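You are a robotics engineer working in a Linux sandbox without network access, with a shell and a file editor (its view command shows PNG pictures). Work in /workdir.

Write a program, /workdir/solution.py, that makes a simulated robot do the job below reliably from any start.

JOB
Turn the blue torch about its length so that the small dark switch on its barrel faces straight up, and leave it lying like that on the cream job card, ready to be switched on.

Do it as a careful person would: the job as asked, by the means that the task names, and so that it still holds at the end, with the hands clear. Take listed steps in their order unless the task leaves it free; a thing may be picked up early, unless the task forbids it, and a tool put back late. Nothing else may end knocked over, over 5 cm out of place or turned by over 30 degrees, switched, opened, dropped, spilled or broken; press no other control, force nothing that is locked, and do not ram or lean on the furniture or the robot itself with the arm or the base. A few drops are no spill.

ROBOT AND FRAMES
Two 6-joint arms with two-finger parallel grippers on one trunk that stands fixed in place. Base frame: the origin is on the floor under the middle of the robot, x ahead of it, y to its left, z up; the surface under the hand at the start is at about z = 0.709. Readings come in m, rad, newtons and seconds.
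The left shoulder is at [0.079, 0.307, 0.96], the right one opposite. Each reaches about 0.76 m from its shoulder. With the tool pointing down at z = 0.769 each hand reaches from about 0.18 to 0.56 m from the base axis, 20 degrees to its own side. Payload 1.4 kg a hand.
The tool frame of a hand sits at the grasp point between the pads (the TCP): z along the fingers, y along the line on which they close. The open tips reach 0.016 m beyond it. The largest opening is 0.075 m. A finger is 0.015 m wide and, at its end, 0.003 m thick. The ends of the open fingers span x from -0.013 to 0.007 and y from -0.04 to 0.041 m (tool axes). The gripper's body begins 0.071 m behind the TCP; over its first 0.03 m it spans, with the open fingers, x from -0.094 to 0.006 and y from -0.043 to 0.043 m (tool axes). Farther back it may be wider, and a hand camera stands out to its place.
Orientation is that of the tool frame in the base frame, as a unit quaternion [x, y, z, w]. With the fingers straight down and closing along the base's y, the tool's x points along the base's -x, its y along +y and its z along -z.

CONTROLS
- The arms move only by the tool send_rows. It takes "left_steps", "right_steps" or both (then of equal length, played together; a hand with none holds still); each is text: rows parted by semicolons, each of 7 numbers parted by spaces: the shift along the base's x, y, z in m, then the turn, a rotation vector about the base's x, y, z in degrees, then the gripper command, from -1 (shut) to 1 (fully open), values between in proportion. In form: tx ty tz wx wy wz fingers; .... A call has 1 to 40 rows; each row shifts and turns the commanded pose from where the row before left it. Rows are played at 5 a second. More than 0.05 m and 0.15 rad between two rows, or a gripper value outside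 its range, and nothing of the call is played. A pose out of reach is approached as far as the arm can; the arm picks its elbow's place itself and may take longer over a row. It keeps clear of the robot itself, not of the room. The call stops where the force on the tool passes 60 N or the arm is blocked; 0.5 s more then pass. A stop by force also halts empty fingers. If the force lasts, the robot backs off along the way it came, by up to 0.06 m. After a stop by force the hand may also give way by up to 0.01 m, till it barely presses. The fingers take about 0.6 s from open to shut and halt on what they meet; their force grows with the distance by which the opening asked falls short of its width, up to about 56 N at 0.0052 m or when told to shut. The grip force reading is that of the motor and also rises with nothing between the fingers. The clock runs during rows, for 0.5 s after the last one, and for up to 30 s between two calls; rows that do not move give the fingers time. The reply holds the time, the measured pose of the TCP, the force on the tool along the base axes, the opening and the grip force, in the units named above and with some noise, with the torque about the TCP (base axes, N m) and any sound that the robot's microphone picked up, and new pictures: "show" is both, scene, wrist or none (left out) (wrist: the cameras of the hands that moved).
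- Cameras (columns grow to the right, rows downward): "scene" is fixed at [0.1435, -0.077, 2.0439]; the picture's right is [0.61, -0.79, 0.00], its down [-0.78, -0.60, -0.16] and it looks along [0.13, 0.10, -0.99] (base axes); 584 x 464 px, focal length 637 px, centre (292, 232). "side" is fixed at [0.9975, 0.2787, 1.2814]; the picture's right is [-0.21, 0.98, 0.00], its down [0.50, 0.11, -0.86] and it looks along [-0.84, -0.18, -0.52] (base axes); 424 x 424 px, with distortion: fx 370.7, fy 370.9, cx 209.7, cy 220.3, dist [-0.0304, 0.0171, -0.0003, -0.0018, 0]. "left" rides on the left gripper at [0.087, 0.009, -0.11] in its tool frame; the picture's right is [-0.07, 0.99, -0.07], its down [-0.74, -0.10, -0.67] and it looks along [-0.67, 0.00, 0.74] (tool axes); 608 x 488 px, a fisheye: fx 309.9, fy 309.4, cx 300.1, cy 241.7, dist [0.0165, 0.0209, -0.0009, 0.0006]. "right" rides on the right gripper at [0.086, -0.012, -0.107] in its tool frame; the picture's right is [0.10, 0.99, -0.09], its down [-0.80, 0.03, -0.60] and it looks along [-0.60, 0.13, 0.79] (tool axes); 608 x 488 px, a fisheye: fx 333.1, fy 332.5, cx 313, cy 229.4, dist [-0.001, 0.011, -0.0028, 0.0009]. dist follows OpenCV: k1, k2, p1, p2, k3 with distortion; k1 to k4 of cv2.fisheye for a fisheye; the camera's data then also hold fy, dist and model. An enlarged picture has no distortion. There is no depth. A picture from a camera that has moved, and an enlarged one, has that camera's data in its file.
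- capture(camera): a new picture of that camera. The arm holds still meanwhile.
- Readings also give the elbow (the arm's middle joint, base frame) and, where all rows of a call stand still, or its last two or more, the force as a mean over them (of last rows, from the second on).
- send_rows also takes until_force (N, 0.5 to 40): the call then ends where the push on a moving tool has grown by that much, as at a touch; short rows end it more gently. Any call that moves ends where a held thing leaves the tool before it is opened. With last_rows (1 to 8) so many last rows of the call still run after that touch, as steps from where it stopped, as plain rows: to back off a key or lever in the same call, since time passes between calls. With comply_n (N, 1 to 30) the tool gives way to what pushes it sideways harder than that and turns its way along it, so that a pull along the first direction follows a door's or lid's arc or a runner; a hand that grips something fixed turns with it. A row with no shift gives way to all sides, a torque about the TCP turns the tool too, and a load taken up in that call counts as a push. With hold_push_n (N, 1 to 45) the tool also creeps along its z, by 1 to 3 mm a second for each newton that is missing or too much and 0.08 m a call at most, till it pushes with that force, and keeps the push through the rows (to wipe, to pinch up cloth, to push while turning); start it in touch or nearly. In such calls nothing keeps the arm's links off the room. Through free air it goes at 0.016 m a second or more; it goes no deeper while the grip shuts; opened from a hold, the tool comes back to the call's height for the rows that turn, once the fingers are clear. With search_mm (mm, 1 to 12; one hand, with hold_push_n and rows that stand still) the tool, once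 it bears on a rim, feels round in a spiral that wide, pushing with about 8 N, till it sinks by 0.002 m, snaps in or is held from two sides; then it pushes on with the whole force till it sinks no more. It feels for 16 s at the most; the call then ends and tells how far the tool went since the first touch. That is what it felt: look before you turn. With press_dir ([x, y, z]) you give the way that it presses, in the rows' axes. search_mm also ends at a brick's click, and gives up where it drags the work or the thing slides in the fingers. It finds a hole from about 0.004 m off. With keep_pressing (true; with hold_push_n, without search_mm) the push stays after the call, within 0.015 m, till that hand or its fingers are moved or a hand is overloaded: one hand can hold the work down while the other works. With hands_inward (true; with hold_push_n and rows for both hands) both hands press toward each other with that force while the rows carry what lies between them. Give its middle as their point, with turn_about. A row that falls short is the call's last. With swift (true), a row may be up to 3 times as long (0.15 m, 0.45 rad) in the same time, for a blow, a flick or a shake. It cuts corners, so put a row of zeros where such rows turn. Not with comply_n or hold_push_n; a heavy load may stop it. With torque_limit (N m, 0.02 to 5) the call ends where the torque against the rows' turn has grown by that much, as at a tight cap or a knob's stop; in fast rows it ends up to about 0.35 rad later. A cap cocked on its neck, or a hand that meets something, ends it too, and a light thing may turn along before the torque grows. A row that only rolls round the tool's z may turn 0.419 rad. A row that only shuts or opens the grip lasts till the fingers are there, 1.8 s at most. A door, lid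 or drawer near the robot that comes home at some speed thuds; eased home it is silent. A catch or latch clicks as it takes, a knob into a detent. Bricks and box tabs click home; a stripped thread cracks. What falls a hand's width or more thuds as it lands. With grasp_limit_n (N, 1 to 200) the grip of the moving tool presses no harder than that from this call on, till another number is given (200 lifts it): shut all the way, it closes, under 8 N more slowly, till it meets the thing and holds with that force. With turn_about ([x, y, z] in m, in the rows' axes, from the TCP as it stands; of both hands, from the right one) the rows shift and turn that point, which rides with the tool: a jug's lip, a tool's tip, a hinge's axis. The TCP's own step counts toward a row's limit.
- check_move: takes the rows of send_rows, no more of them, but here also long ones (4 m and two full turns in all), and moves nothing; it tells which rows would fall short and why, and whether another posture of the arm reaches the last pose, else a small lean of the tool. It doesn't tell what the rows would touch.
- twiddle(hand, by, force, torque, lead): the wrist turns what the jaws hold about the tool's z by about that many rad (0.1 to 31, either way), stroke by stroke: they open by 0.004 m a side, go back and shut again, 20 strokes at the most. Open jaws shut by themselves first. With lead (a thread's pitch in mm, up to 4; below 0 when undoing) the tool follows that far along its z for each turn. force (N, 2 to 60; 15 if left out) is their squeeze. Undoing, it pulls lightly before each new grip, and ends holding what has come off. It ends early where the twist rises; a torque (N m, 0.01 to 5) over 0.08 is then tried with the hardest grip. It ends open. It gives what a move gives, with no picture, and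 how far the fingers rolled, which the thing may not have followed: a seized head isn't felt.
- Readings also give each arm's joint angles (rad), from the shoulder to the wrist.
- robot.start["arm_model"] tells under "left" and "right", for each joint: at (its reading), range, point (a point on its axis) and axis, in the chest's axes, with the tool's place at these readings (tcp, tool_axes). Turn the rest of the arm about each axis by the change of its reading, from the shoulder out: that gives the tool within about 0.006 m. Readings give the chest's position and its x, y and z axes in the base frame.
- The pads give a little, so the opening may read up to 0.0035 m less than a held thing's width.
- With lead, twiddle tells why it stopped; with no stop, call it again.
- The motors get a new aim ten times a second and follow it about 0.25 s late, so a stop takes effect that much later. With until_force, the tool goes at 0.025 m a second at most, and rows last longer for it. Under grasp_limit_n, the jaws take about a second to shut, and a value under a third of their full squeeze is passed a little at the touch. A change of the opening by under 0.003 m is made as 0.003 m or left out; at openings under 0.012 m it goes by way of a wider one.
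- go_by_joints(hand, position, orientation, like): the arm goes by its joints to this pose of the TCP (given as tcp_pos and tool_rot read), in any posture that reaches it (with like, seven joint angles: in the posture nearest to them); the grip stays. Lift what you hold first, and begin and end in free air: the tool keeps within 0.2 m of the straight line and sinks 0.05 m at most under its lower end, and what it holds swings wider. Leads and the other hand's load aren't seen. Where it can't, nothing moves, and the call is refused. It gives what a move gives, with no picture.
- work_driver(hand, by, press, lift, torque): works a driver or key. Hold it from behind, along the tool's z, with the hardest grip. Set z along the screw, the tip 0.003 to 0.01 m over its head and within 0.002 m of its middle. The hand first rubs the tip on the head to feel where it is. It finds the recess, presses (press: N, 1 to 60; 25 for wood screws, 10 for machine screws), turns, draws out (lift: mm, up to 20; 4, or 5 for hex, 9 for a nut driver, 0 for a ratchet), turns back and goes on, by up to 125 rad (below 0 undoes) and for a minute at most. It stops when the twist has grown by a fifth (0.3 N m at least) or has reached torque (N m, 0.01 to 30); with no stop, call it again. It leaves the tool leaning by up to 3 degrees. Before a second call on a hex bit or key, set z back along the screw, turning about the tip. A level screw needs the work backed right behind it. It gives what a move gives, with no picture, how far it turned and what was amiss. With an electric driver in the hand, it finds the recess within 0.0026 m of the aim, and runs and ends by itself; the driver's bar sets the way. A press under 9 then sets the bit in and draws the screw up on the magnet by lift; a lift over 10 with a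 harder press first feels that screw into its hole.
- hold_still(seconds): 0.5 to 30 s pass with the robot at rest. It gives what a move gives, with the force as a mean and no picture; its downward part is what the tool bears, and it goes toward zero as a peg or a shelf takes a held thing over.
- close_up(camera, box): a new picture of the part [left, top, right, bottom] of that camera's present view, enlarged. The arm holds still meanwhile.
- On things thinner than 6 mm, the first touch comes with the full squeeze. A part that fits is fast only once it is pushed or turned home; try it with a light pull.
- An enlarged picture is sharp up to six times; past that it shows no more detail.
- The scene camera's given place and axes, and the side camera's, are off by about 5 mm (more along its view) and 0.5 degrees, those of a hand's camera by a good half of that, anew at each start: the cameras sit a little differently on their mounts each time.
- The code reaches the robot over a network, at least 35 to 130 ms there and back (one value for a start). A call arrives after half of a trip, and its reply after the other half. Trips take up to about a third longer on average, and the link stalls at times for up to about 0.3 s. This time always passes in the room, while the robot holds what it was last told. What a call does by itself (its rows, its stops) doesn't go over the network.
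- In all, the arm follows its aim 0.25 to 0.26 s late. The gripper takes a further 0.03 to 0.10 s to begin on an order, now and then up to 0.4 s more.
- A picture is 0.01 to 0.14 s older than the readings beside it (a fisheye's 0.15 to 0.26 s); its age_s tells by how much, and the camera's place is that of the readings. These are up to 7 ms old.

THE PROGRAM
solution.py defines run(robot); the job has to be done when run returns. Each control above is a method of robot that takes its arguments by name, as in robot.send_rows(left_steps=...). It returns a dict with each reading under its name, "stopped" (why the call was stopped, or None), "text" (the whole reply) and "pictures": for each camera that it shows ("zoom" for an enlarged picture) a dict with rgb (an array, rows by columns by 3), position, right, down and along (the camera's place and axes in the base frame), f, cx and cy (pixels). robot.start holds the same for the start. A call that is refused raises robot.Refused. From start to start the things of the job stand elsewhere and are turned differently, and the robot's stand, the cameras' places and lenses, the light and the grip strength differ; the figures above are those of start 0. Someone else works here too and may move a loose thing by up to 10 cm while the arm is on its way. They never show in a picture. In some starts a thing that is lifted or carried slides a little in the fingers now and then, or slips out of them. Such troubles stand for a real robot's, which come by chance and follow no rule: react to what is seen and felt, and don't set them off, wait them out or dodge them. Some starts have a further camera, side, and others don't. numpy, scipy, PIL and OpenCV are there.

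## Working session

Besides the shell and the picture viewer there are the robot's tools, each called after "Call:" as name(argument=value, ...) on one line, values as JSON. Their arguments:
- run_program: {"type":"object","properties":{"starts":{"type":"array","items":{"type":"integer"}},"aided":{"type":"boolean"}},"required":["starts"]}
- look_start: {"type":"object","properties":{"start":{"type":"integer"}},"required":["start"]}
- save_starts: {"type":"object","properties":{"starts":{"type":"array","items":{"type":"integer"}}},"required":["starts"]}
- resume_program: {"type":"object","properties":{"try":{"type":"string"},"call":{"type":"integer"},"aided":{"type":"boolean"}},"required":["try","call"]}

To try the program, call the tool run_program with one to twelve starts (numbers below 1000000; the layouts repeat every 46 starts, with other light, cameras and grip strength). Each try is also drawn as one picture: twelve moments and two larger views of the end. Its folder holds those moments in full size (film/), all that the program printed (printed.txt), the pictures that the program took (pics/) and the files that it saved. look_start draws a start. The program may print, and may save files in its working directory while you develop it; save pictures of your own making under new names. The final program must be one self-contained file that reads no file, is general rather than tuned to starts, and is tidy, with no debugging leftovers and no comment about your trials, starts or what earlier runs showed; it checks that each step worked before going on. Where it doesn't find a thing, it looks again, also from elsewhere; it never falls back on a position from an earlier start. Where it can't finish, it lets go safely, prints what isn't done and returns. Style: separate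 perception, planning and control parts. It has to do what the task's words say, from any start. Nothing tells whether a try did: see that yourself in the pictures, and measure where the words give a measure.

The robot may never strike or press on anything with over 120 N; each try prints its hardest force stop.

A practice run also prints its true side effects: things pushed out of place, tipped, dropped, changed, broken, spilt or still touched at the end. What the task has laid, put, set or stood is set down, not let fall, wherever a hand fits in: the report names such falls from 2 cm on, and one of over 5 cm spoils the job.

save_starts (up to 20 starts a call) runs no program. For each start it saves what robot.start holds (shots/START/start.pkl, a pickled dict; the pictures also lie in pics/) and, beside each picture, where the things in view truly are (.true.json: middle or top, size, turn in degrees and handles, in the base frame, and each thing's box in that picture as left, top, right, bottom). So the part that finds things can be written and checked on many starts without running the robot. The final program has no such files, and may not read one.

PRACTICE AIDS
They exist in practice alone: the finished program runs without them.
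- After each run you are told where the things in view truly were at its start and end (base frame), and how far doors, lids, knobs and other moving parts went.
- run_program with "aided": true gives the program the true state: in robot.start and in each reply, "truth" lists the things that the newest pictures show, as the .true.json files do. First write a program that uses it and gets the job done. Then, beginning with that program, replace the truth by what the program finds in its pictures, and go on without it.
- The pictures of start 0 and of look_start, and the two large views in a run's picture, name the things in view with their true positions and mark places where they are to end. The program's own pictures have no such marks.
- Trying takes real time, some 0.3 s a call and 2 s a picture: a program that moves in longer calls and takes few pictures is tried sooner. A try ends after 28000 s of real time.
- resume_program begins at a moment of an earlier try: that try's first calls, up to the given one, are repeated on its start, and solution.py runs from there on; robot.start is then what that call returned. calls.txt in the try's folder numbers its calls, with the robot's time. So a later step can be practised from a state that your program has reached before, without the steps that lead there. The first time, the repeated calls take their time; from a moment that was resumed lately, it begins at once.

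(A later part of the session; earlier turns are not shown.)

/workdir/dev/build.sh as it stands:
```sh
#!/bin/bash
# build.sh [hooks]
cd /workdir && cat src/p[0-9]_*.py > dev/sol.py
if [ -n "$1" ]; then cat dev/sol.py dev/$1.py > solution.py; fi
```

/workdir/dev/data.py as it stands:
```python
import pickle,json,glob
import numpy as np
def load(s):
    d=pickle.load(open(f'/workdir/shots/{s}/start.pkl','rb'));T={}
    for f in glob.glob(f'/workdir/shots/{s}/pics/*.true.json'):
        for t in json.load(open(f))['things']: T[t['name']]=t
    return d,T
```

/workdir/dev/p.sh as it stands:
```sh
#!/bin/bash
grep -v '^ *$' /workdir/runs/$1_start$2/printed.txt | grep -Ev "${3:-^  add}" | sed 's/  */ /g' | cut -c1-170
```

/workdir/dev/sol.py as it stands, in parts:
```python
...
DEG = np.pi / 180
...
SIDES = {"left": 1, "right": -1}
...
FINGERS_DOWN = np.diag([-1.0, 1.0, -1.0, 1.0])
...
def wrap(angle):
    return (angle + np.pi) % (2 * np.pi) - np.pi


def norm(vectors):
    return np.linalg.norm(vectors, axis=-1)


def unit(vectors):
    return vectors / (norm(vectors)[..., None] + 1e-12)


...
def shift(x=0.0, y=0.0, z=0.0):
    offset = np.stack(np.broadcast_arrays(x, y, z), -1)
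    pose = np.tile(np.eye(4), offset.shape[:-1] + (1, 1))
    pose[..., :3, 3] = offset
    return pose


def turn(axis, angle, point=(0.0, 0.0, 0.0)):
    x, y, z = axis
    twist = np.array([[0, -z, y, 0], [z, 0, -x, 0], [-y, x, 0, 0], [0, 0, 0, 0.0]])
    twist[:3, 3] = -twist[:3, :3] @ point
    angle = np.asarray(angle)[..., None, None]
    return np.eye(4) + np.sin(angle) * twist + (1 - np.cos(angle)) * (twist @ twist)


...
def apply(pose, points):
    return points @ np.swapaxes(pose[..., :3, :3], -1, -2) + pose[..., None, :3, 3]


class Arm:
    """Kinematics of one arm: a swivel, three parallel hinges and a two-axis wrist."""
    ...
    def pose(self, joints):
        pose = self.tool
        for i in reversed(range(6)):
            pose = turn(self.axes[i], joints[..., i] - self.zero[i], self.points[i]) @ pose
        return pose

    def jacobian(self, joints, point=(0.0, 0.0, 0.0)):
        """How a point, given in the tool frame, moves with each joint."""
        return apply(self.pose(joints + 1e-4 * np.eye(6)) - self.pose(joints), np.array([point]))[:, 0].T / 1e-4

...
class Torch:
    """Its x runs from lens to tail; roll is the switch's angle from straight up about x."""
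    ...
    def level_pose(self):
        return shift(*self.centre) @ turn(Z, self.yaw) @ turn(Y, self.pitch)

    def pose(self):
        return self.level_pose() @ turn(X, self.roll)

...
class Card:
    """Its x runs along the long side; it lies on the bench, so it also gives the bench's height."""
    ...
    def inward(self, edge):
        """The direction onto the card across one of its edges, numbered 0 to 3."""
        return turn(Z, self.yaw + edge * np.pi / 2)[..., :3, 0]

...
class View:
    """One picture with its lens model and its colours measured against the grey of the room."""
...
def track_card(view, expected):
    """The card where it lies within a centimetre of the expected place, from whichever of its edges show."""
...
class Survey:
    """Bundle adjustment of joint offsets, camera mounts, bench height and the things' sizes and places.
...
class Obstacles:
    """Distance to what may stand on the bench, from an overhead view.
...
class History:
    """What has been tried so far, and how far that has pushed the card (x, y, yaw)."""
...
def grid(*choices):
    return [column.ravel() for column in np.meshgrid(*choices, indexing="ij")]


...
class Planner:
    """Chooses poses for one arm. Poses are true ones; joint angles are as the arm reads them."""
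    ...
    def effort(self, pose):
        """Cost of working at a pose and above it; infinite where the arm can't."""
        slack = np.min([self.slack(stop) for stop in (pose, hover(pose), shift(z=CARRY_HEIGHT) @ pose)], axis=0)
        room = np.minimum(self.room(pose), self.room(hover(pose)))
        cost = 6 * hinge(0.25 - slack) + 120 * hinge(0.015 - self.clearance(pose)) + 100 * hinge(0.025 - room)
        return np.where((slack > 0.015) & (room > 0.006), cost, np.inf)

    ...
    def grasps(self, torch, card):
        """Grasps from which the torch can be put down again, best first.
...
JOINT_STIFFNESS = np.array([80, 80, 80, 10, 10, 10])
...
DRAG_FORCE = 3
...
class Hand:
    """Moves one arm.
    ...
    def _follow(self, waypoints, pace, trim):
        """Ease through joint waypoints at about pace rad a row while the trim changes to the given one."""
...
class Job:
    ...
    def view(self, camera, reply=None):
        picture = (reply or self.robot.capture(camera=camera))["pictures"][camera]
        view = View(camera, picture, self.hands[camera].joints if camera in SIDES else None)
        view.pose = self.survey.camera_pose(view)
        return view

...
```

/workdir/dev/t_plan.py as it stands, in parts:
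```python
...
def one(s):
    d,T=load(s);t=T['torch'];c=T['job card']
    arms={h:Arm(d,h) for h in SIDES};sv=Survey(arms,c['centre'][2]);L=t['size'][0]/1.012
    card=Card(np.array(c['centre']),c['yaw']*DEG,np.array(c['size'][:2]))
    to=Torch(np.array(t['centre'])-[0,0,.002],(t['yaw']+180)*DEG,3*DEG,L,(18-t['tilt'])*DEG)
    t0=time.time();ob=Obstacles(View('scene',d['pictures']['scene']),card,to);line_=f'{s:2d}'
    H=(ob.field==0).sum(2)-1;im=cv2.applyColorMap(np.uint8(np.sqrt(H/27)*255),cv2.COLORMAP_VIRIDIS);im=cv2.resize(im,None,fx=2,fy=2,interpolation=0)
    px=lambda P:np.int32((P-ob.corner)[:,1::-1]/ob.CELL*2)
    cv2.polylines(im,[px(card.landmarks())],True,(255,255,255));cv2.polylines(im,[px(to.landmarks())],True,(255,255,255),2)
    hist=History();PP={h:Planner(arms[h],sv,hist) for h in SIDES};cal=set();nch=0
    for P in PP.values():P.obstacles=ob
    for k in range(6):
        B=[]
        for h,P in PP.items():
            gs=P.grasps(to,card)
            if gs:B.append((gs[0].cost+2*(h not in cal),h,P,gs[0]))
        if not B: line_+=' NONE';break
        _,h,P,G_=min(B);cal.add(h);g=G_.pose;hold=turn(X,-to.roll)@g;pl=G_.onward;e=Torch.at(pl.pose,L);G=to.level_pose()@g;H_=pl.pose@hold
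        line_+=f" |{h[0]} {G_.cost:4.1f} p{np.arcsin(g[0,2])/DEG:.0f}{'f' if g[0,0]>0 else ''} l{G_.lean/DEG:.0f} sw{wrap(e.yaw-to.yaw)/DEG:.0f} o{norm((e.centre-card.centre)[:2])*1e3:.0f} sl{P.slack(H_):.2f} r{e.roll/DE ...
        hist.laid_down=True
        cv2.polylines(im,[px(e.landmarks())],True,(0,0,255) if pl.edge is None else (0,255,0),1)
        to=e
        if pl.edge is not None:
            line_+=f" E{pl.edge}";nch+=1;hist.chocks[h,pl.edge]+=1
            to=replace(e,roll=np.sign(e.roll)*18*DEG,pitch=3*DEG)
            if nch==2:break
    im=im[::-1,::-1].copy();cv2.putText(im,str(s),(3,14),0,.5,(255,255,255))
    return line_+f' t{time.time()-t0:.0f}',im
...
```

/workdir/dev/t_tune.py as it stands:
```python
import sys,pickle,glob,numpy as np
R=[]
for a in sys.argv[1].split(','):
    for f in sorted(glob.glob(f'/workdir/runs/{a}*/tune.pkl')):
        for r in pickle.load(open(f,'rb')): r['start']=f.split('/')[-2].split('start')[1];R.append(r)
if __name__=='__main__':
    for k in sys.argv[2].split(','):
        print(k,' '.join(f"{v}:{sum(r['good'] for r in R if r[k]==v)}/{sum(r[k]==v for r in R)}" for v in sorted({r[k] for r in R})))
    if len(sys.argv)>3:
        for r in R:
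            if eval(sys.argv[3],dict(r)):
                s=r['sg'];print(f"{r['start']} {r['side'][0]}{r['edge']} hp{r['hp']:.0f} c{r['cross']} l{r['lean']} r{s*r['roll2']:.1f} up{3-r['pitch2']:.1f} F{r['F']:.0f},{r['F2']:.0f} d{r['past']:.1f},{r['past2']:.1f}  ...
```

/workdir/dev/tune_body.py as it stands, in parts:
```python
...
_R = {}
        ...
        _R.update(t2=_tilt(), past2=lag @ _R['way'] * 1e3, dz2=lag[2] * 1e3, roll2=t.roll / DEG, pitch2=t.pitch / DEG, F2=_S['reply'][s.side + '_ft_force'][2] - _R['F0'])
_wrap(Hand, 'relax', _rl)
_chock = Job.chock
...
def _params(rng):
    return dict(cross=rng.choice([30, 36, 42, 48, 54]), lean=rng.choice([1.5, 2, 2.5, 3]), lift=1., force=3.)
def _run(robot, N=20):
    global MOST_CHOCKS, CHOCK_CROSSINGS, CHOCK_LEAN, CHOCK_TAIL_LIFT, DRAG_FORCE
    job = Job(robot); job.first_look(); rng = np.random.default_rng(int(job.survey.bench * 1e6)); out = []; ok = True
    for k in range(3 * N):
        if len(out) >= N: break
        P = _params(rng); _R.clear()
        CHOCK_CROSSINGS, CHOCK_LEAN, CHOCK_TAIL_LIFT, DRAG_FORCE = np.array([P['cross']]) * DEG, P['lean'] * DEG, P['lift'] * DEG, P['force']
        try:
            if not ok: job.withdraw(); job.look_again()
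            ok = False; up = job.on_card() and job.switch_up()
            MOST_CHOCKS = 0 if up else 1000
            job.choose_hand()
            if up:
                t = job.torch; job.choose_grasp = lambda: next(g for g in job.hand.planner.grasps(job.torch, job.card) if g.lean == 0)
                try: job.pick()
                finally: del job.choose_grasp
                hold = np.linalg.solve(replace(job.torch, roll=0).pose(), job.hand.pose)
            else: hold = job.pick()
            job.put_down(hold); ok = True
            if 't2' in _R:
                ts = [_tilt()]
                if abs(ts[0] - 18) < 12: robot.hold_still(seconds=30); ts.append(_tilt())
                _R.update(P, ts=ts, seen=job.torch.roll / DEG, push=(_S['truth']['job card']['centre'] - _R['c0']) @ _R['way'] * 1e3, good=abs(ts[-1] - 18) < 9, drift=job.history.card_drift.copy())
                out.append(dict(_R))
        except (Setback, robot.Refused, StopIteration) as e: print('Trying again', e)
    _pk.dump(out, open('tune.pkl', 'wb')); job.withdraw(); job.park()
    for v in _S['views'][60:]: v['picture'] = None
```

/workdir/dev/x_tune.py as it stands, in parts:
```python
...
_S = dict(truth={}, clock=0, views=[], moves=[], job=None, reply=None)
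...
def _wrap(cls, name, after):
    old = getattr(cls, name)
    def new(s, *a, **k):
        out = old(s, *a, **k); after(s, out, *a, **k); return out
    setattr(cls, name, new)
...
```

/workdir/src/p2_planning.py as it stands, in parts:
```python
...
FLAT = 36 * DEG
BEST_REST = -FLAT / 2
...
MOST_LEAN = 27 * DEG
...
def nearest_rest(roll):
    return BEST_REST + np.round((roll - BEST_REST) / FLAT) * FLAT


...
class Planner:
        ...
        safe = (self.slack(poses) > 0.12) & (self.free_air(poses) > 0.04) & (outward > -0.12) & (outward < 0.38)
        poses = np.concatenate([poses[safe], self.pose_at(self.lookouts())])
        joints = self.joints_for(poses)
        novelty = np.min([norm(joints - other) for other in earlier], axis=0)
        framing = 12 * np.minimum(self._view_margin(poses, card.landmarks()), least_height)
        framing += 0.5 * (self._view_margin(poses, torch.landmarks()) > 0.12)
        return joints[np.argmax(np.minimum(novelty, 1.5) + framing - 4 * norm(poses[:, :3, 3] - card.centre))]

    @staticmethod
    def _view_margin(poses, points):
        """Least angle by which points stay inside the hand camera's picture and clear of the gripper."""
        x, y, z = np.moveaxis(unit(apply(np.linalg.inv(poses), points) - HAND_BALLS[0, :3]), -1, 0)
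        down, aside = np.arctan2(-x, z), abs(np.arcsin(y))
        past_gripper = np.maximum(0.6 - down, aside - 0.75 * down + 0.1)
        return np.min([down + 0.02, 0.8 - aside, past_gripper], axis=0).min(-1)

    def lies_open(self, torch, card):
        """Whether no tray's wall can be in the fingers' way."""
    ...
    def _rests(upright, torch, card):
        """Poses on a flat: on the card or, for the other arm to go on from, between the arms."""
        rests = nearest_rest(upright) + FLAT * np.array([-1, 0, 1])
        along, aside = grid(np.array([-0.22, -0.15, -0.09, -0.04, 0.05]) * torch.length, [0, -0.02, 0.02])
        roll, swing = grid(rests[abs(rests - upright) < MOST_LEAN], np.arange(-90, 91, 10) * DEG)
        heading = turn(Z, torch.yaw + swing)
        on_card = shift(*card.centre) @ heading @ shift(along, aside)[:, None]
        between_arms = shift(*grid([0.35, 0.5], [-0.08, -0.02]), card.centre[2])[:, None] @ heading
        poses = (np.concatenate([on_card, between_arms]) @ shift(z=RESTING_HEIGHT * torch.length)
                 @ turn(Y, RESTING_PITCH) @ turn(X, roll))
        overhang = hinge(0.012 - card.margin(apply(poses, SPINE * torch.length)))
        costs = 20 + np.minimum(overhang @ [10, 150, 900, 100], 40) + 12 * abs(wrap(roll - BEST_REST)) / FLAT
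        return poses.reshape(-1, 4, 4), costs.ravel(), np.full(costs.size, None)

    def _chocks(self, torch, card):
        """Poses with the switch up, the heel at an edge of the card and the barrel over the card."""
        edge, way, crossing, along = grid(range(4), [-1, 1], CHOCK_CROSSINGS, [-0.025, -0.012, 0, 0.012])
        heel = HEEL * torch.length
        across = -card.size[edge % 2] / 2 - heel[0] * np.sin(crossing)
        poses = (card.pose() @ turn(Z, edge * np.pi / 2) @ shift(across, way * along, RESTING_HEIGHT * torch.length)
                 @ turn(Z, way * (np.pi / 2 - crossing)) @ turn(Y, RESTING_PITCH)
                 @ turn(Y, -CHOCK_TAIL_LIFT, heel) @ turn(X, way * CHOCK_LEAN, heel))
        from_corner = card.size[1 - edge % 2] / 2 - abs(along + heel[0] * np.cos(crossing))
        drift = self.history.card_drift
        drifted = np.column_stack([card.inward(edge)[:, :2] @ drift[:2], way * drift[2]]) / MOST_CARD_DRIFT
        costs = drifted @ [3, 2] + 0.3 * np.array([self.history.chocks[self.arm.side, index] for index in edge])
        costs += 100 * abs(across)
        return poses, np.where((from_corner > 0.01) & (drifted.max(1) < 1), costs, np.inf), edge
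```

View /workdir/runs/022_start0/film.png

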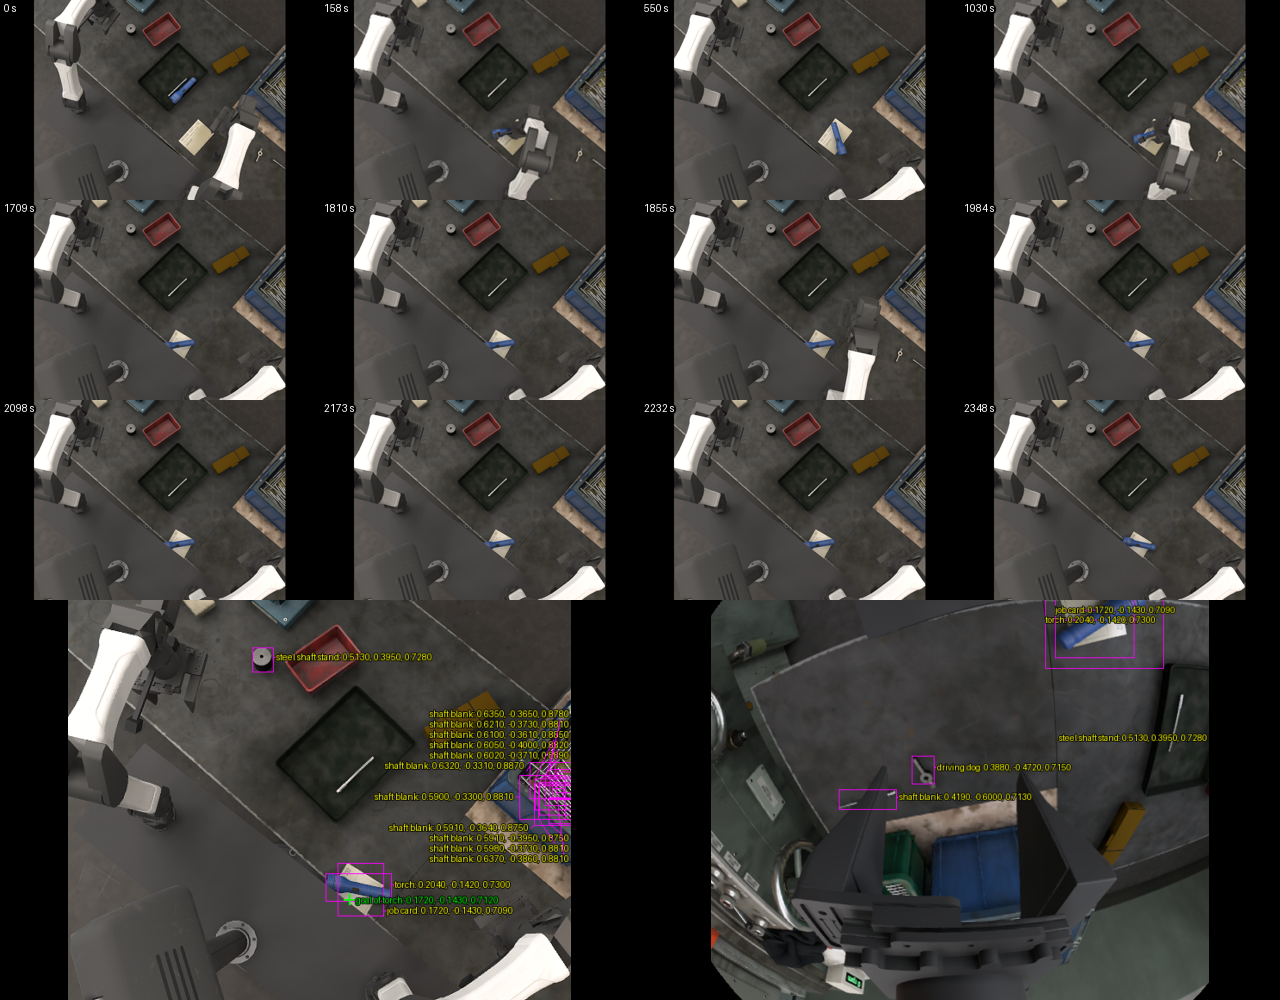

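```bash
cd /workdir/dev; cat > t_lay.py <<'EOF'
import sys,pickle
from sol import *
np.set_printoptions(precision=1,suppress=True,linewidth=200)
for run in sys.argv[1:]:
    L=pickle.load(open(f'/workdir/runs/{run}/log.pkl','rb'));arms={h:Arm(L['start'],h) for h in SIDES};M=L['moves'];G=[];cur=[]
    for m in M:
        if m['by'][2]=='creep' and m['opening']==0: cur.append(m)
        else:
            if cur and m['by'][1]!='drag': G.append(cur)
            cur=[]
    for g in G[::max(1,len(G)//3)][:4]:
        a=arms[g[0]['side']];q=g[-1]['q1'];J=a.jacobian(q);P=a.pose(q);inw=unit((a.points[0]-P[:3,3])*[1,1,0])
        d=-(J/JOINT_STIFFNESS)@J.T@Z
        T=np.array([m['pose'][:3,3] for m in g])*1e3;TT=np.array([m['torch']['centre'] for m in g])*1e3;A=np.array([a.pose(m['aims'][-1])[:3,3] for m in g])*1e3
        print(run,'r %.2f'%norm((P[:3,3]-a.points[0])[:2]),'pitch %.0f'%(np.arcsin(-P[:3,2]@inw)/DEG),'model %.2f'%(d@inw/-d[2]),'c %.1f'%(-d[2]*1e3),'dz',np.diff(T[-6:,2]),'din',np.diff(T[-6:]@inw),'true',np.diff(TT[-6:]@inw),'F',np.array([g[-1]['F']@inw,g[-1]['F'][2]]))
EOF
python t_lay.py 022_start0 022_start7 017_start5 016_start4 015_start26 015_start14 015_start20
```

```text
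022_start0 r 0.24 pitch -1 model 0.47 c 1.1 dz [-3.1 -4.5 -3.9 -2.6 -1. ] din [ 0.   0.  -0.3 -1.6  1.5] true [ 0.   0.  -0.9 -0.9  2.1] F [-0.8  4.3]
022_start0 r 0.22 pitch -21 model -0.81 c 1.9 dz [-3.4 -4.7 -0.3 -0.5 -0.8] din [1.2 6.1 1.1 0.4 0.3] true [1.4 5.8 1.  0.  0. ] F [-0.4  8.9]
022_start0 r 0.22 pitch -19 model -0.56 c 1.8 dz [-2.6 -3.8 -0.9 -1.6 -1. ] din [0.6 6.1 1.  1.4 2.4] true [1.4 5.6 0.7 1.3 2.8] F [-1.2  6.5]
022_start7 r 0.30 pitch 3 model 0.26 c 1.5 dz [-5.8 -4.4 -2.6 -0.7 -0.7] din [ 0.1 -1.3  1.7  1.  -0.7] true [ 0.  -1.3  1.3  0.9  0. ] F [-2.8  4.9]
022_start7 r 0.29 pitch 10 model 0.83 c 1.4 dz [-3.7 -2.6 -2.2 -0.5 -0.3] din [-0.7  4.3  1.5  0.4  0. ] true [0.  3.6 2.2 0.  0. ] F [-1.4  8.3]
022_start7 r 0.30 pitch 13 model 0.97 c 1.5 dz [-3.7 -4.6 -3.1 -1.7 -0.6] din [-1.1  1.   0.6  1.6  0.2] true [ 0.   0.   0.4  2.2 -0.9] F [-2.4  4.3]
022_start7 r 0.30 pitch -5 model 0.16 c 1.4 dz [-5.6 -2.1 -4.  -0.2 -0.9] din [ 0.6  0.6  3.6  0.  -0.4] true [0.9 0.9 3.1 0.  0.4] F [-2.1  5.4]
017_start5 r 0.48 pitch 16 model 0.73 c 3.6 dz [-5.6 -3.4  0.1  0.6] din [2.1 1.6 0.3 0.3] true [2.8 1.4 0.  0.6] F [-5.4  3.8]
017_start5 r 0.49 pitch 24 model 0.64 c 4.4 dz [-1.7 -0.6  0.1 -0.2] din [ 1.3 -0.5  0.4  0.2] true [ 1.4 -0.5  0.   0. ] F [-1.6  1.9]
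016_start4 r 0.28 pitch 15 model 1.79 c 1.1 dz [-2.6 -1.7 -0.6] din [-0.4  0.7 -0. ] true [-0.9  0.9  0. ] F [-2.2  7.2]
015_start26 r 0.49 pitch 12 model 0.74 c 3.7 dz [-4.9 -4.5 -0.3 -0.8 -0.4] din [ 0.6 -0.  -0.  -0.3  0.1] true [ 0.9  0.   0.  -0.9  0. ] F [4.5 7.4]
015_start26 r 0.49 pitch 33 model 0.93 c 5.4 dz [-2.9 -0.8 -0.9] din [ 0.6  0.1 -5.6] true [ 0.9  0.  -6.2] F [ 6.  12.2]
015_start26 r 0.47 pitch 22 model 0.95 c 4.2 dz [-9.3 -0.2 -0.5 -0.6] din [ 1.4 -1.4  0.1 -2.2] true [ 0.9 -1.4  0.  -2.2] F [3.5 5.5]
015_start26 r 0.47 pitch 34 model 0.87 c 5.5 dz [-7.6 -1.8 -0.4  0. ] din [-0.5 -1.1 -1.6 -4.9] true [-0.9 -1.4 -1.4 -5.3] F [1.5 6.6]
015_start14 r 0.61 pitch 34 model 0.63 c 7.5 dz [-4.3 -1.7 -1.4 -1.4 -0.9] din [-0.8 -1.7 -1.2 -1.5 -3.2] true [-1.  -1.9 -0.5 -1.9 -3.6] F [1.1 1.9]
015_start14 r 0.64 pitch 37 model 0.60 c 8.4 dz [-3.5 -6.  -0.8 -0.8 -0.3] din [-0.3 -0.2 -1.9 -0.8 -1.6] true [ 0.   0.  -2.2 -1.4 -1.4] F [4.1 1.8]
015_start20 r 0.57 pitch 47 model 0.64 c 7.5 dz [-4.7 -2.8 -0.5 -0.5 -0.8] din [-0.1 -1.5 -2.  -2.  -2. ] true [ 0.  -0.8 -2.2 -2.8 -2.2] F [0.7 3.2]
```

```bash
cd /workdir/dev && python - <<'EOF'
from ed import edit
edit('dev/t_plan.py',"hist.laid_down=True","hist.rests_in_a_row=1","gs[0].cost+2*(h not in cal)","gs[0].cost+4*(h not in cal)")
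edit('src/p4_job.py',"return grasps[0].cost + (hand is not self.hand) * bool(self.calibrated) + (hand.side not in self.calibrated)","return grasps[0].cost + (hand is not self.hand if hand.side in self.calibrated else 4)")
import re
for s in (26,22):
    t=open(f'../runs/022_start{s}/printed.txt').read()
    print(s,re.findall(r'drag .*\n +relax .*tilt (\d+)\n(?:.*card.*\n)?.*tilt (\d+)',t))
EOF
./build.sh x_tune; OMP_NUM_THREADS=1 python t_plan.py | grep -E '^( 0|14|25|16|17|30|35|13|28) '
```

```text
26 [('22', '36'), ('21', '36'), ('21', '36'), ('20', '20'), ('21', '36'), ('17', '17'), ('16', '15'), ('15', '0'), ('14', '0'), ('15', '0'), ('16', '0'), ('14', '3'), ('16', '13'), ('15', '3'), ('15', '0'), ('15', '15')]
22 [('16', '15'), ('14', '2'), ('17', '0'), ('16', '14'), ('13', '0'), ('16', '0'), ('16', '0'), ('16', '0'), ('21', '22')]
 0 |r 33.1 p2 l0 sw40 o6 sl0.75 r18 |r  3.5 p6 l18 sw5 o25 sl0.66 r-2 E1 |r  3.9 p-6 l-18 sw0 o23 sl0.84 r-2 E1 t5
13 |l 34.7 p46 l18 sw0 o7 sl0.39 r-18 |r  4.0 p30 l-18 sw-17 o27 sl0.79 r2 E-1 |r  4.1 p22 l18 sw0 o27 sl0.54 r2 E-1 t3
14 |l 36.8 p50 l18 sw20 o8 sl0.61 r-18 |l  4.9 p50 l-18 sw-88 o22 sl0.49 r-2 E-1 |l 17.8 p50 l-18 sw0 o22 sl0.85 r-2 E-1 t4
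16 |r 32.9 p2 l0 sw60 o7 sl0.75 r18 |r  3.0 p18 l18 sw9 o21 sl0.45 r-2 E1 |r  5.4 p-10 l-18 sw0 o21 sl0.91 r-2 E1 t5
17 |r 32.5 p2 l0 sw-20 o6 sl0.80 r18 |r  3.6 p2 l18 sw11 o25 sl0.76 r-2 E1 |r  3.8 p2 l-18 sw0 o25 sl0.76 r-2 E1 t4
25 |r 34.6 p-6 l0 sw70 o25 sl0.56 r18 |r  3.1 p18 l18 sw28 o23 sl0.31 r-2 E1 |r 25.8 p18 l18 sw-10 o7 sl0.53 r-18 |r 25.7 p18 l18 sw0 o7 sl0.53 r-18 |r 25.7 p18 l18 sw0 o7 sl0.53 r-18 |r 25.7 p18 l18 sw0 o7 sl0.53 r-18 t8
28 |l 33.1 p34 l0 sw-50 o8 sl0.70 r18 |l  3.4 p30 l18 sw-12 o22 sl0.58 r2 E1 |l  3.6 p30 l18 sw0 o22 sl0.58 r2 E1 t5
30 |l 36.9 p54 l18 sw-60 o7 sl0.78 r-18 |l  8.2 p54 l-18 sw-8 o22 sl0.51 r2 E-1 |l  4.2 p46 l18 sw0 o26 sl0.36 r2 E-1 t3
35 |r 33.0 p38 l0 sw-60 o6 sl0.33 r18 |r  3.4 p38 l18 sw-8 o25 sl0.44 r2 E-1 |r  3.7 p38 l18 sw0 o25 sl0.44 r2 E-1 t4
```

```bash
cd /workdir/dev && python - <<'EOF'
from sol import *
from data import load
np.set_printoptions(precision=2,suppress=True,linewidth=220)
d,T=load(25);t=T['torch'];c=T['job card'];print(c['centre'],c['yaw'],t['centre'],t['yaw'])
arms={h:Arm(d,h) for h in SIDES};sv=Survey(arms,c['centre'][2]);L=t['size'][0]/1.012
card=Card(np.array(c['centre']),c['yaw']*DEG,np.array(c['size'][:2]))
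to=Torch(np.array(t['centre']),(t['yaw']+180)*DEG,3*DEG,L,18*DEG)
P=Planner(arms['right'],sv,History());P.obstacles=Obstacles(View('scene',d['pictures']['scene']),card,to)
print(arms['right'].points[:2],arms['right'].limits/DEG)
for lean in(-18,0,18):
  out=[]
  for yaw in range(-90,181,20):
    e=Torch(card.centre+.02*Z,yaw*DEG,3*DEG,L);flip,pitch=grid([0,np.pi],np.arange(-10,56,4)*DEG)
    G=e.level_pose()@turn(X,lean*DEG)@turn(Z,flip)@turn(Y,-pitch)@FINGERS_DOWN@shift(z=-.006);E=P.effort(G);i=E.argmin()
    out.append(f"{yaw}:{E[i]:.1f}{'f' if flip[i] else ''}{pitch[i]/DEG:+.0f}" if np.isfinite(E[i]) else f'{yaw}:-')
  print(lean,*out)
EOF
```

```text
[0.225, -0.228, 0.717] 46.0 [0.354, -0.014, 0.77] 171.0
[[ 0.06 -0.3   0.92]
 [ 0.08 -0.3   0.96]] [[-148.  173.]
 [ -88.  118.]
 [   2.  175.]
 [ -88.   88.]
 [   2.  178.]
 [-118.  118.]]
-18 -90:0.0-10 -70:0.0-10 -50:0.0-10 -30:0.3-10 -10:- 10:- 30:- 50:- 70:- 90:- 110:- 130:- 150:- 170:-
0 -90:1.5+2 -70:0.2-10 -50:1.2-10 -30:- -10:- 10:- 30:- 50:1.2-10 70:0.2-10 90:1.5-10 110:0.5f-10 130:- 150:- 170:-
18 -90:- -70:- -50:- -30:- -10:- 10:- 30:0.3-10 50:0.0-10 70:0.0-10 90:0.0-10 110:0.0+22 130:0.0f-10 150:1.6f-10 170:-
```

```bash
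cd /workdir/dev && python - <<'EOF'
from ed import edit
edit('src/p2_planning.py','''        if abs(upright) < FLAT / 3 and self.history.laid_down and self.history.spent < 1:
            options.append(self._chocks(torch, card))
        poses, costs, edges = map(np.concatenate, zip(*options))
''','''        if abs(upright) < MOST_LEAN and self.history.laid_down and self.history.spent < 1:
            options.append(self._chocks(upright, torch, card))
        poses, costs, edges = map(np.concatenate, zip(*options))
        roll = np.arctan2(poses[:, 2, 1], poses[:, 2, 2])
        next_grasp = poses @ turn(X, nearest_rest(roll) - roll + upright) @ hold
''',"np.minimum(self.effort(poses @ turn(X, upright) @ hold) / 2, 5)","np.minimum(self.effort(next_grasp) / 2, 3)",
"def _chocks(self, torch, card):","def _chocks(self, upright, torch, card):",
'''        return poses, np.where(from_corner > 0.01, costs + 100 * abs(across), np.inf), edge
''','''        costs += 100 * abs(across) + 8 * (abs(upright) > FLAT / 3)
        return poses, np.where(from_corner > 0.01, costs, np.inf), edge
''',
'''    @staticmethod
    def _rests(upright, torch, card):''','''    def _rests(self, upright, torch, card):''',
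'''        costs = 20 + np.minimum(overhang @ [10, 150, 900, 100], 40) + 12 * abs(wrap(roll - BEST_REST)) / FLAT
''','''        wanted = BEST_REST if self.history.spent >= 1 else 0
        costs = 20 + np.minimum(overhang @ [10, 150, 900, 100], 40) + 12 * abs(wrap(roll - wanted)) / FLAT
''')
EOF
./build.sh x_tune; OMP_NUM_THREADS=1 python t_plan.py > a.txt; grep -E '^( 0| 1|14|25|16|30) ' a.txt; grep -vc 'E.*E' a.txt
```

```text
 0 |r 27.1 p2 l0 sw40 o6 sl0.75 r18 |r  3.7 p-6 l18 sw5 o25 sl0.89 r-2 E1 |r  4.0 p-6 l-18 sw0 o25 sl0.89 r-2 E1 t6
 1 |r 53.2 p18 l-18 sw30 o24 sl1.00 r-54 |r 26.5 p18 l-18 sw0 o6 sl1.19 r-18 |r  3.4 p18 l-18 sw21 o24 sl1.12 r-2 E-1 |r  3.6 p18 l-18 sw0 o24 sl1.12 r-2 E-1 t12
14 |l 41.5 p50 l18 sw-80 o8 sl0.86 r18 |l  6.9 p50 l18 sw12 o22 sl0.49 r-2 E-1 |l 15.2 p46 l0 sw0 o22 sl0.71 r-2 E-1 t4
16 |r 26.9 p2 l0 sw60 o7 sl0.75 r18 |r  3.9 p-10 l18 sw9 o24 sl0.95 r-2 E1 |r  4.8 p-10 l-18 sw0 o24 sl0.95 r-2 E1 t6
25 |r 28.6 p-6 l0 sw70 o25 sl0.56 r18 |r  5.9 p-10 l18 sw5 o37 sl0.67 r-2 E1 |r  7.5 p-10 l-18 sw0 o37 sl0.67 r-2 E1 t5
30 |l 41.3 p46 l-18 sw-60 o7 sl0.49 r18 |l  3.9 p46 l18 sw-8 o26 sl0.36 r2 E-1 |l  4.1 p46 l18 sw0 o26 sl0.36 r2 E-1 t5
0
```

```bash
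cd /workdir/dev && python - <<'EOF'
from ed import edit
edit('src/p2_planning.py',"turn(X, nearest_rest(roll) - roll + upright)","turn(X, np.copysign(FLAT / 2, roll) - roll + upright)")
edit('dev/tune_body.py',"                out.append(dict(_R))","                out.append(dict(_R)); _pk.dump(out, open('tune.pkl', 'wb'))")
EOF
cat hooks.py tune_body.py > x_tune.py; ./build.sh x_tune; OMP_NUM_THREADS=1 python -c "
import t_plan
print(t_plan.one(1)[0])"; cp -r ../src src_v4
```

```text
 1 |r 50.3 p18 l0 sw-20 o6 sl1.18 r-90 |r 38.4 p18 l-18 sw0 o6 sl1.01 r-54 |r 26.4 p18 l-18 sw0 o6 sl0.93 r-18 |r  3.3 p18 l-18 sw-15 o24 sl0.91 r2 E1 |r  3.6 p18 l18 sw0 o24 sl0.91 r2 E1 t7
```

Call:
run_program(starts=[0,26,22], aided=true)

```text
start 0: the program ran to its end; ended at 1104 s after 824 calls; force stops 0; side effects: none; picture: runs/023_start0/film.png
truly, at the start (base frame, m): torch middle [0.427, -0.002, 0.733], turned 173.0 degrees; job card middle [0.282, -0.188, 0.709], turned -5.0 degrees; steel shaft stand middle [0.513, 0.395, 0.728], turned 152.0 degrees; shaft blank middle [0.59, -0.33, 0.881], turned 171.0 degrees; felt wiping pad middle [0.543, 0.643, 0.72]; shaft blank middle [0.591, -0.364, 0.875], turned -16.0 degrees; shaft blank middle [0.598, -0.373, 0.881], turned -13.0 degrees; shaft blank middle [0.602, -0.371, 0.889], turned -8.0 degrees; shaft blank middle [0.591, -0.395, 0.875], turned -16.0 degrees; shaft blank middle [0.61, -0.361, 0.885], turned -6.0 degrees; red parts bin middle [0.6, 0.267, 0.735], turned 164.0 degrees; comparator plunger middle [0.694, 0.469, 0.781], slid to -0.0 (shut 0.0, open 0.012); shaft blank middle [0.632, -0.331, 0.887], turned 177.0 degrees; shaft blank middle [0.605, -0.4, 0.882], turned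 -14.0 degrees; shaft blank middle [0.621, -0.373, 0.881], turned -10.0 degrees; driving dog middle [0.388, -0.472, 0.715], turned -170.0 degrees
truly, at the end (base frame, m): torch middle [0.275, -0.163, 0.731], turned 133.0 degrees; job card middle [0.264, -0.189, 0.709], turned -3.0 degrees; shaft blank middle [0.421, 0.031, 0.717], turned -97.0 degrees; dark green tray middle [0.447, 0.079, 0.723], turned 173.0 degrees; driving dog middle [0.388, -0.472, 0.715], turned -170.0 degrees; shaft blank middle [0.59, -0.33, 0.881], turned 171.0 degrees; steel shaft stand middle [0.513, 0.395, 0.728], turned 152.0 degrees; shaft blank middle [0.591, -0.364, 0.875], turned -16.0 degrees; shaft blank middle [0.598, -0.373, 0.881], turned -13.0 degrees; shaft blank middle [0.602, -0.371, 0.889], turned -8.0 degrees; shaft blank middle [0.61, -0.361, 0.885], turned -6.0 degrees; shaft blank middle [0.591, -0.395, 0.875], turned -16.0 degrees; shaft blank middle [0.632, -0.331, 0.887], turned 177.0 degrees; shaft blank middle [0.654, -0.291, 0.875], turned 81.0 degrees; shaft blank middle [0.621, -0.373, 0.881], turned -10.0 degrees; shaft blank middle [0.605, -0.4, 0.882], turned -14.0 degrees
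truly, parts that move: comparator plunger slides from 0 (shut) to 12 (open) mm: -0 at the start, -0 to -0 on the way, -0 at the end; dog thumb screw turns from 0 (shut) to 810 (open) degrees: 0 at the start, 0 to 0 on the way, 0 at the end; yellow gauge case lid turns from 0 (shut) to 110 (open) degrees: -0 at the start, -0 to -0 on the way, -0 at the end; dog screw stem slides from 0 (shut) to 3 (open) mm: 0 at the start, 0 to 0 on the way, 0 at the end

start 26: the program ran to its end; ended at 349 s after 246 calls; force stops 0; side effects: none; picture: runs/023_start26/film.png
truly, at the start (base frame, m): torch middle [0.412, 0.086, 0.789], turned 179.0 degrees; job card middle [0.492, -0.067, 0.767], turned 122.0 degrees; steel shaft stand middle [0.517, 0.507, 0.787], turned 169.0 degrees; red parts bin middle [0.587, 0.384, 0.796], turned -146.0 degrees; shaft blank middle [0.413, 0.113, 0.776], turned 84.0 degrees; felt wiping pad middle [0.562, 0.767, 0.778]; driving dog middle [0.464, -0.391, 0.773], turned -153.0 degrees; dog thumb screw middle [0.499, -0.373, 0.773], turned to 0.0 degrees (shut 0.0, open 810.0); dark green tray middle [0.434, 0.156, 0.783], turned 179.0 degrees; comparator plunger middle [0.73, 0.588, 0.844], slid to -0.0 (shut 0.0, open 0.012)
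truly, at the end (base frame, m): torch middle [0.466, -0.085, 0.789], turned 158.0 degrees; job card middle [0.492, -0.066, 0.767], turned 122.0 degrees; shaft blank middle [0.413, 0.113, 0.776], turned 84.0 degrees; dark green tray middle [0.434, 0.156, 0.783], turned 179.0 degrees; yellow gauge case lid middle [0.741, -0.044, 0.799], turned to -0.0 degrees (shut 0.0, open 110.0); yellow gauge case middle [0.741, -0.044, 0.781], turned 125.0 degrees; driving dog middle [0.464, -0.391, 0.773], turned -153.0 degrees; dog thumb screw middle [0.499, -0.373, 0.773], turned to 0.0 degrees (shut 0.0, open 810.0); shaft blank middle [0.714, -0.25, 0.949], turned 86.0 degrees; shaft blank middle [0.48, -0.56, 0.771], turned -177.0 degrees; shaft blank middle [0.767, -0.227, 0.943], turned 87.0 degrees; blue crate middle [0.774, -0.339, 0.879], turned 179.0 degrees; yellow hole plate middle [0.771, -0.346, 0.855], turned 179.0 degrees; feed handwheel middle [0.176, -0.798, 0.868], turned to 0.0 degrees (shut -720.0, open 720.0)
truly, parts that move: dog thumb screw turns from 0 (shut) to 810 (open) degrees: 0 at the start, 0 to 0 on the way, 0 at the end; comparator plunger slides from 0 (shut) to 12 (open) mm: -0 at the start, -0 to -0 on the way, -0 at the end; yellow gauge case lid turns from 0 (shut) to 110 (open) degrees: -0 at the start, -0 to -0 on the way, -0 at the end; feed handwheel turns from -720 (shut) to 720 (open) degrees: 0 at the start, 0 to 0 on the way, 0 at the end; dog screw stem slides from -1 (shut) to 3 (open) mm: -0 at the start, -0 to -0 on the way, -0 at the end

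start 22: the program ran to its end; ended at 195 s after 119 calls; force stops 0; side effects: none; picture: runs/023_start22/film.png
truly, at the start (base frame, m): torch middle [0.589, 0.081, 0.735], turned -175.0 degrees; job card middle [0.571, -0.084, 0.709], turned -22.0 degrees; shaft blank middle [0.577, 0.112, 0.717], turned -85.0 degrees
truly, at the end (base frame, m): torch middle [0.573, -0.061, 0.732], turned 115.0 degrees; job card middle [0.564, -0.084, 0.709], turned -21.0 degrees; shaft blank middle [0.577, 0.112, 0.717], turned -85.0 degrees; dark green tray middle [0.591, 0.165, 0.724], turned -175.0 degrees; shaft blank middle [0.758, -0.191, 0.882], turned 177.0 degrees; shaft blank middle [0.763, -0.226, 0.876], turned -10.0 degrees; dog thumb screw middle [0.665, -0.298, 0.714], turned to 0.0 degrees (shut 0.0, open 810.0); driving dog middle [0.631, -0.311, 0.714], turned -158.0 degrees; shaft blank middle [0.818, -0.146, 0.876], turned 87.0 degrees; shaft blank middle [0.8, -0.188, 0.889], turned -178.0 degrees; shaft blank middle [0.771, -0.234, 0.882], turned -7.0 degrees; shaft blank middle [0.782, -0.22, 0.887], turned 0.0 degrees; shaft blank middle [0.775, -0.231, 0.89], turned -2.0 degrees; shaft blank middle [0.766, -0.257, 0.876], turned -10.0 degrees; shaft blank middle [0.793, -0.231, 0.882], turned -4.0 degrees; shaft blank middle [0.807, -0.222, 0.879], turned -10.0 degrees
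truly, parts that move: feed handwheel turns from -720 (shut) to 720 (open) degrees: 0 at the start, 0 to 0 on the way, 0 at the end; infeed lever turns from 0 (shut) to 50 (open) degrees: 0 at the start, 0 to 0 on the way, 0 at the end; dog thumb screw turns from 0 (shut) to 810 (open) degrees: 0 at the start, 0 to 0 on the way, 0 at the end; spark-out knob turns from 0 (shut) to 180 (open) degrees: 0 at the start, 0 to 0 on the way, 0 at the end; feed rate knob turns from 0 (shut) to 180 (open) degrees: 0 at the start, 0 to 0 on the way, 0 at the end; yellow gauge case lid turns from 0 (shut) to 110 (open) degrees: -0 at the start, -0 to -0 on the way, -0 at the end; dog screw stem slides from 0 (shut) to 3 (open) mm: 0 at the start, 0 to 0 on the way, 0 at the end
```

```bash
cd /workdir/dev; for s in 26 22; do ./p.sh 023 $s | grep -E 'Trying|Error|!' | uniq -c | head -4; done; python t_tune.py 023 start,cross,lean,force True
```

```text
      1 ZeroDivisionError: division by zero
      1 ZeroDivisionError: division by zero
start 0:1/12 22:1/1 26:1/2
cross 28:0/6 36:1/4 43:2/5
lean 1.0:1/4 1.5:2/9 2.0:0/2
force 3.0:2/9 5.0:1/6
0 r1 hp-7 c28 l1.0 r1.0 up1.0 F3,-3 d0.5,-1.8 z0.4,1.4 push2 t0> -18 
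0 r1 hp-7 c36 l1.5 r1.8 up0.7 F-2,-1 d-0.8,-2.4 z-0.2,0.1 push6 t1> 18 
0 r1 hp-9 c43 l2.0 r2.2 up0.5 F1,2 d-0.5,-0.6 z-2.6,-2.3 push3 t-1> -18 
0 r-1 hp-9 c36 l1.5 r1.4 up0.9 F0,-5 d1.1,-0.8 z1.9,3.0 push5 t2> 18 
0 r-1 hp-11 c36 l1.5 r1.8 up1.2 F3,1 d0.3,-0.7 z1.2,1.5 push3 t2> 18 
0 r1 hp-7 c28 l1.5 r1.6 up0.7 F1,0 d-0.9,-2.8 z-2.1,-1.3 push3 t0> -18 
0 r1 hp-11 c28 l2.0 r2.3 up0.8 F-2,-2 d0.5,-0.2 z-0.1,0.3 push3 t2> 18 
0 r1 hp-8 c43 l1.5 r1.5 up0.7 F1,-4 d-0.9,-1.2 z-1.4,-0.4 push4 t-1> -18 
0 r-1 hp-11 c43 l1.5 r1.9 up0.7 F3,-0 d0.0,-2.0 z-1.1,0.1 push4 t2> 18 
0 r-1 hp-12 c28 l1.5 r1.6 up0.3 F3,1 d-1.2,-1.8 z-0.5,0.7 push4 t2> 18 
0 r-1 hp-11 c28 l1.0 r1.3 up0.9 F5,-0 d0.9,-0.5 z-0.0,1.4 push2 t1> 18 
0 r1 hp-8 c43 l1.5 r1.2 up0.7 F-0,-0 d1.4,-0.4 z-2.2,-1.2 push5 t0> 2 2 OK
22 l1 hp37 c43 l1.5 r1.7 up1.0 F2,0 d5.7,5.6 z0.1,0.6 push5 t2> 3 3 OK
26 l1 hp26 c28 l1.0 r1.6 up1.0 F6,-0 d-3.1,-4.3 z0.0,1.6 push1 t2> 18 
26 l1 hp26 c36 l1.0 r1.7 up1.4 F2,-2 d-1.0,-1.6 z-0.8,-0.3 push1 t2> 2 2 OK
```

```bash
cd /workdir/dev; cat > t_fall.py <<'EOF'
import sys,pickle
from sol import *
np.set_printoptions(precision=1,suppress=True,linewidth=200)
for run in sys.argv[1:]:
    L=pickle.load(open(f'/workdir/runs/{run}/log.pkl','rb'));M=L['moves'];T={t['name']:t for t in L['start']['truth']};print(run,T['torch'],T['job card']['size'])
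    n=0
    for i,m in enumerate(M):
        if m['by'][1]=='relax' and M[i-1]['by'][1]=='drag' and n<8:
            j=i-1;n+=1
            while M[j]['by'][1]=='drag':j-=1
            k=j
            while M[k]['by'][0]!='shut':k-=1
            print('held',*[int(x['torch']['tilt']) for x in M[k-1:j+1]],'drag',*[int(x['torch']['tilt']) for x in M[j+1:i]],'|',*[int(x['torch']['tilt']) for x in M[i:i+4]],'jump',(M[i+1]['pose']-m['pose'])[:3,3]@m['pose'][:3,:3]*1e3,'F',m['F'],M[i+1]['F'])
EOF
python t_fall.py 023_start0 022_start7
```

```text
023_start0 {'name': 'torch', 'centre': [0.427, -0.002, 0.733], 'size': [0.156, 0.042, 0.041], 'yaw': 173.0, 'tilt': 0, 'foot_top_z': [0.713, 0.754], 'handles': [[0.449, -0.004, 0.729]]} [0.143, 0.101, 0.0]
held 0 0 1 1 1 2 5 6 10 12 14 17 19 20 20 20 20 19 19 19 19 drag 19 19 18 18 18 18 18 18 18 18 | 18 36 36 36 jump [-0.5  0.7  0.3] F [1.1, -0.4, 0.0] [1.8, 0.1, -0.8]
held 36 36 35 35 35 31 26 22 17 17 17 17 17 17 17 drag 17 17 17 17 17 17 17 17 17 17 17 | 17 0 0 0 jump [-0.8  0.5 -0.2] F [-0.9, 0.3, 1.6] [-1.6, -0.7, 1.5]
held 0 0 2 2 1 1 6 9 15 19 19 19 19 19 19 19 drag 20 19 19 19 19 18 19 19 18 18 19 | 19 36 36 36 jump [-0.1  0.  -0. ] F [-0.2, 1.2, 1.2] [-0.9, 0.7, 0.4]
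held 36 36 36 35 36 35 34 33 32 31 30 29 27 26 25 24 23 22 21 20 20 19 20 19 19 19 19 19 19 19 drag 19 19 19 20 20 21 20 20 20 20 20 | 20 36 36 36 jump [ 0.2 -0.4  0.1] F [-0.6, -0.5, -0.8] [-1.3, -0.3, 1.2]
held 36 36 36 36 36 32 28 24 20 19 19 19 19 19 19 drag 19 19 19 19 19 20 20 20 20 20 20 | 20 36 36 36 jump [-2.  -0.2  0.1] F [0.9, 0.6, 0.7] [1.2, 0.2, 0.4]
held 36 36 36 36 36 36 33 29 26 21 18 19 19 19 19 19 19 drag 20 20 19 19 18 18 18 18 18 18 18 | 18 36 36 36 jump [-1.   1.7 -0.5] F [-1.0, -1.3, 0.8] [-2.4, -0.6, 1.4]
held 36 36 36 36 36 31 26 21 16 16 16 16 16 16 16 drag 16 16 16 16 16 16 16 16 16 16 16 | 16 0 0 0 jump [ 0.3 -0.5 -0. ] F [1.9, 0.1, -0.5] [1.5, 0.6, -1.4]
held 0 0 1 1 1 5 9 12 15 19 20 19 19 19 20 drag 20 20 19 19 19 19 19 19 18 18 19 | 19 36 36 36 jump [ 0.4  0.8 -0.4] F [2.1, 0.8, -4.7] [2.3, 0.4, -2.9]
022_start7 {'name': 'torch', 'centre': [0.375, 0.02, 0.724], 'size': [0.158, 0.042, 0.042], 'yaw': -171.0, 'tilt': 0, 'foot_top_z': [0.703, 0.745], 'handles': [[0.397, 0.024, 0.72]]} [0.139, 0.099, 0.0]
held 36 36 35 35 34 31 27 24 20 20 20 20 20 20 20 drag 20 20 20 20 21 21 21 21 21 21 21 | 21 36 36 36 jump [-0.4 -0.1 -0.3] F [-2.3, 0.1, 1.1] [-2.9, -1.2, 0.4]
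held 36 36 35 27 23 20 19 20 20 20 20 drag 20 19 20 20 20 20 20 20 20 20 20 | 20 21 21 21 jump [-0.1  0.2 -0. ] F [-1.2, -1.4, 0.1] [0.2, -0.3, -0.2]
held 36 36 35 34 33 31 30 28 27 25 23 22 20 19 17 15 14 15 15 15 15 15 drag 16 16 15 15 15 14 14 14 14 15 15 | 15 14 14 14 jump [-0.4 -0.1  0.1] F [-1.7, 1.5, 0.7] [-1.8, 0.8, 0.3]
held 36 36 36 33 30 27 25 22 19 16 15 15 15 16 16 15 drag 16 16 15 15 15 15 15 15 15 15 15 | 16 0 0 0 jump [-0.1 -0.1  0.2] F [1.8, 1.4, -3.7] [0.6, 1.1, -0.6]
held 0 0 2 2 1 2 3 5 6 7 8 9 10 11 12 14 14 15 16 17 18 19 20 20 20 20 20 20 20 20 drag 20 20 20 20 21 21 21 21 21 21 21 | 21 22 22 22 jump [ 0.1  0.6 -0.1] F [0.3, 1.0, -2.0] [0.0, -0.7, -0.4]
held 36 36 35 33 28 24 19 19 19 19 19 19 19 drag 19 19 19 20 20 20 20 20 20 20 19 | 19 20 20 20 jump [ 0.   0.1 -0. ] F [-0.2, -0.2, 0.5] [-0.4, -0.6, 0.4]
held 36 36 35 37 36 35 33 31 30 28 26 24 23 21 19 17 16 15 15 15 15 15 15 drag 16 16 16 15 15 15 15 16 16 16 16 | 16 15 15 15 jump [-0.3 -0.4  0.1] F [0.9, 1.6, 0.7] [-0.2, 0.6, 0.6]
held 36 36 36 35 32 29 26 22 19 15 15 15 15 15 15 15 drag 15 15 15 14 14 14 15 15 15 15 15 | 15 0 0 0 jump [-0.3 -2.7  0.9] F [1.0, 1.3, 0.9] [1.7, 1.8, -0.5]
```

```bash
cd /workdir/dev && python - <<'EOF'
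from ed import edit
edit('dev/tune_body.py',"MOST_CHOCKS = 0 if up else 1000","MOST_CHOCKS = .5 if up else 1000",
"cross=rng.choice([28, 36, 43]), lean=rng.choice([1, 1.5, 2]), lift=1., force=rng.choice([3., 5.])","cross=rng.choice([34, 42]), lean=2., lift=1., force=3., mode=_S.get('n', 0) % 3",
"P = _params(rng); _R.clear()","_S['n'] = len(out); P = _params(rng); _R.clear(); _R.update(P)",
"N=14","N=18",
"_wrap(Hand, 'relax', _rl)",'''_relax = Hand.relax
def _shot(s, name):
    j = _S['job']; v = j.view(s.side); c = track_card(v, j.card)
    if c: _R[name] = ((apply(s.pose, _R['p'][None])[0] - c.centre) @ c.inward(_R['edge']) + c.size[1] / 2) * 1e3
def _rx(s):
    if 'end' not in _R: return _relax(s)
    _shot(s, 'g1')
    if _R['mode'] == 0: _relax(s)
    if _R['mode'] == 2:
        trim = s.trim + DRAG_FORCE * .6 * Z @ s.arm.jacobian(s.goal, _R['p']) / JOINT_STIFFNESS
        s._follow([s.goal], .04, trim)
    _shot(s, 'g2')
Hand.relax = _rx
MOST_CARD_DRIFT = np.array([.045, .5])
_wrap(Hand, 'relax', _rl)''')
edit('dev/t_tune.py',"c{r['cross']} l{r['lean']}","m{r.get('mode')} g{r.get('g1',np.nan):.1f},{r.get('g2',np.nan):.1f} c{r['cross']} l{r['lean']}")
EOF
cat hooks.py tune_body.py > x_tune.py; ./build.sh x_tune
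```

```text
(no output)
```

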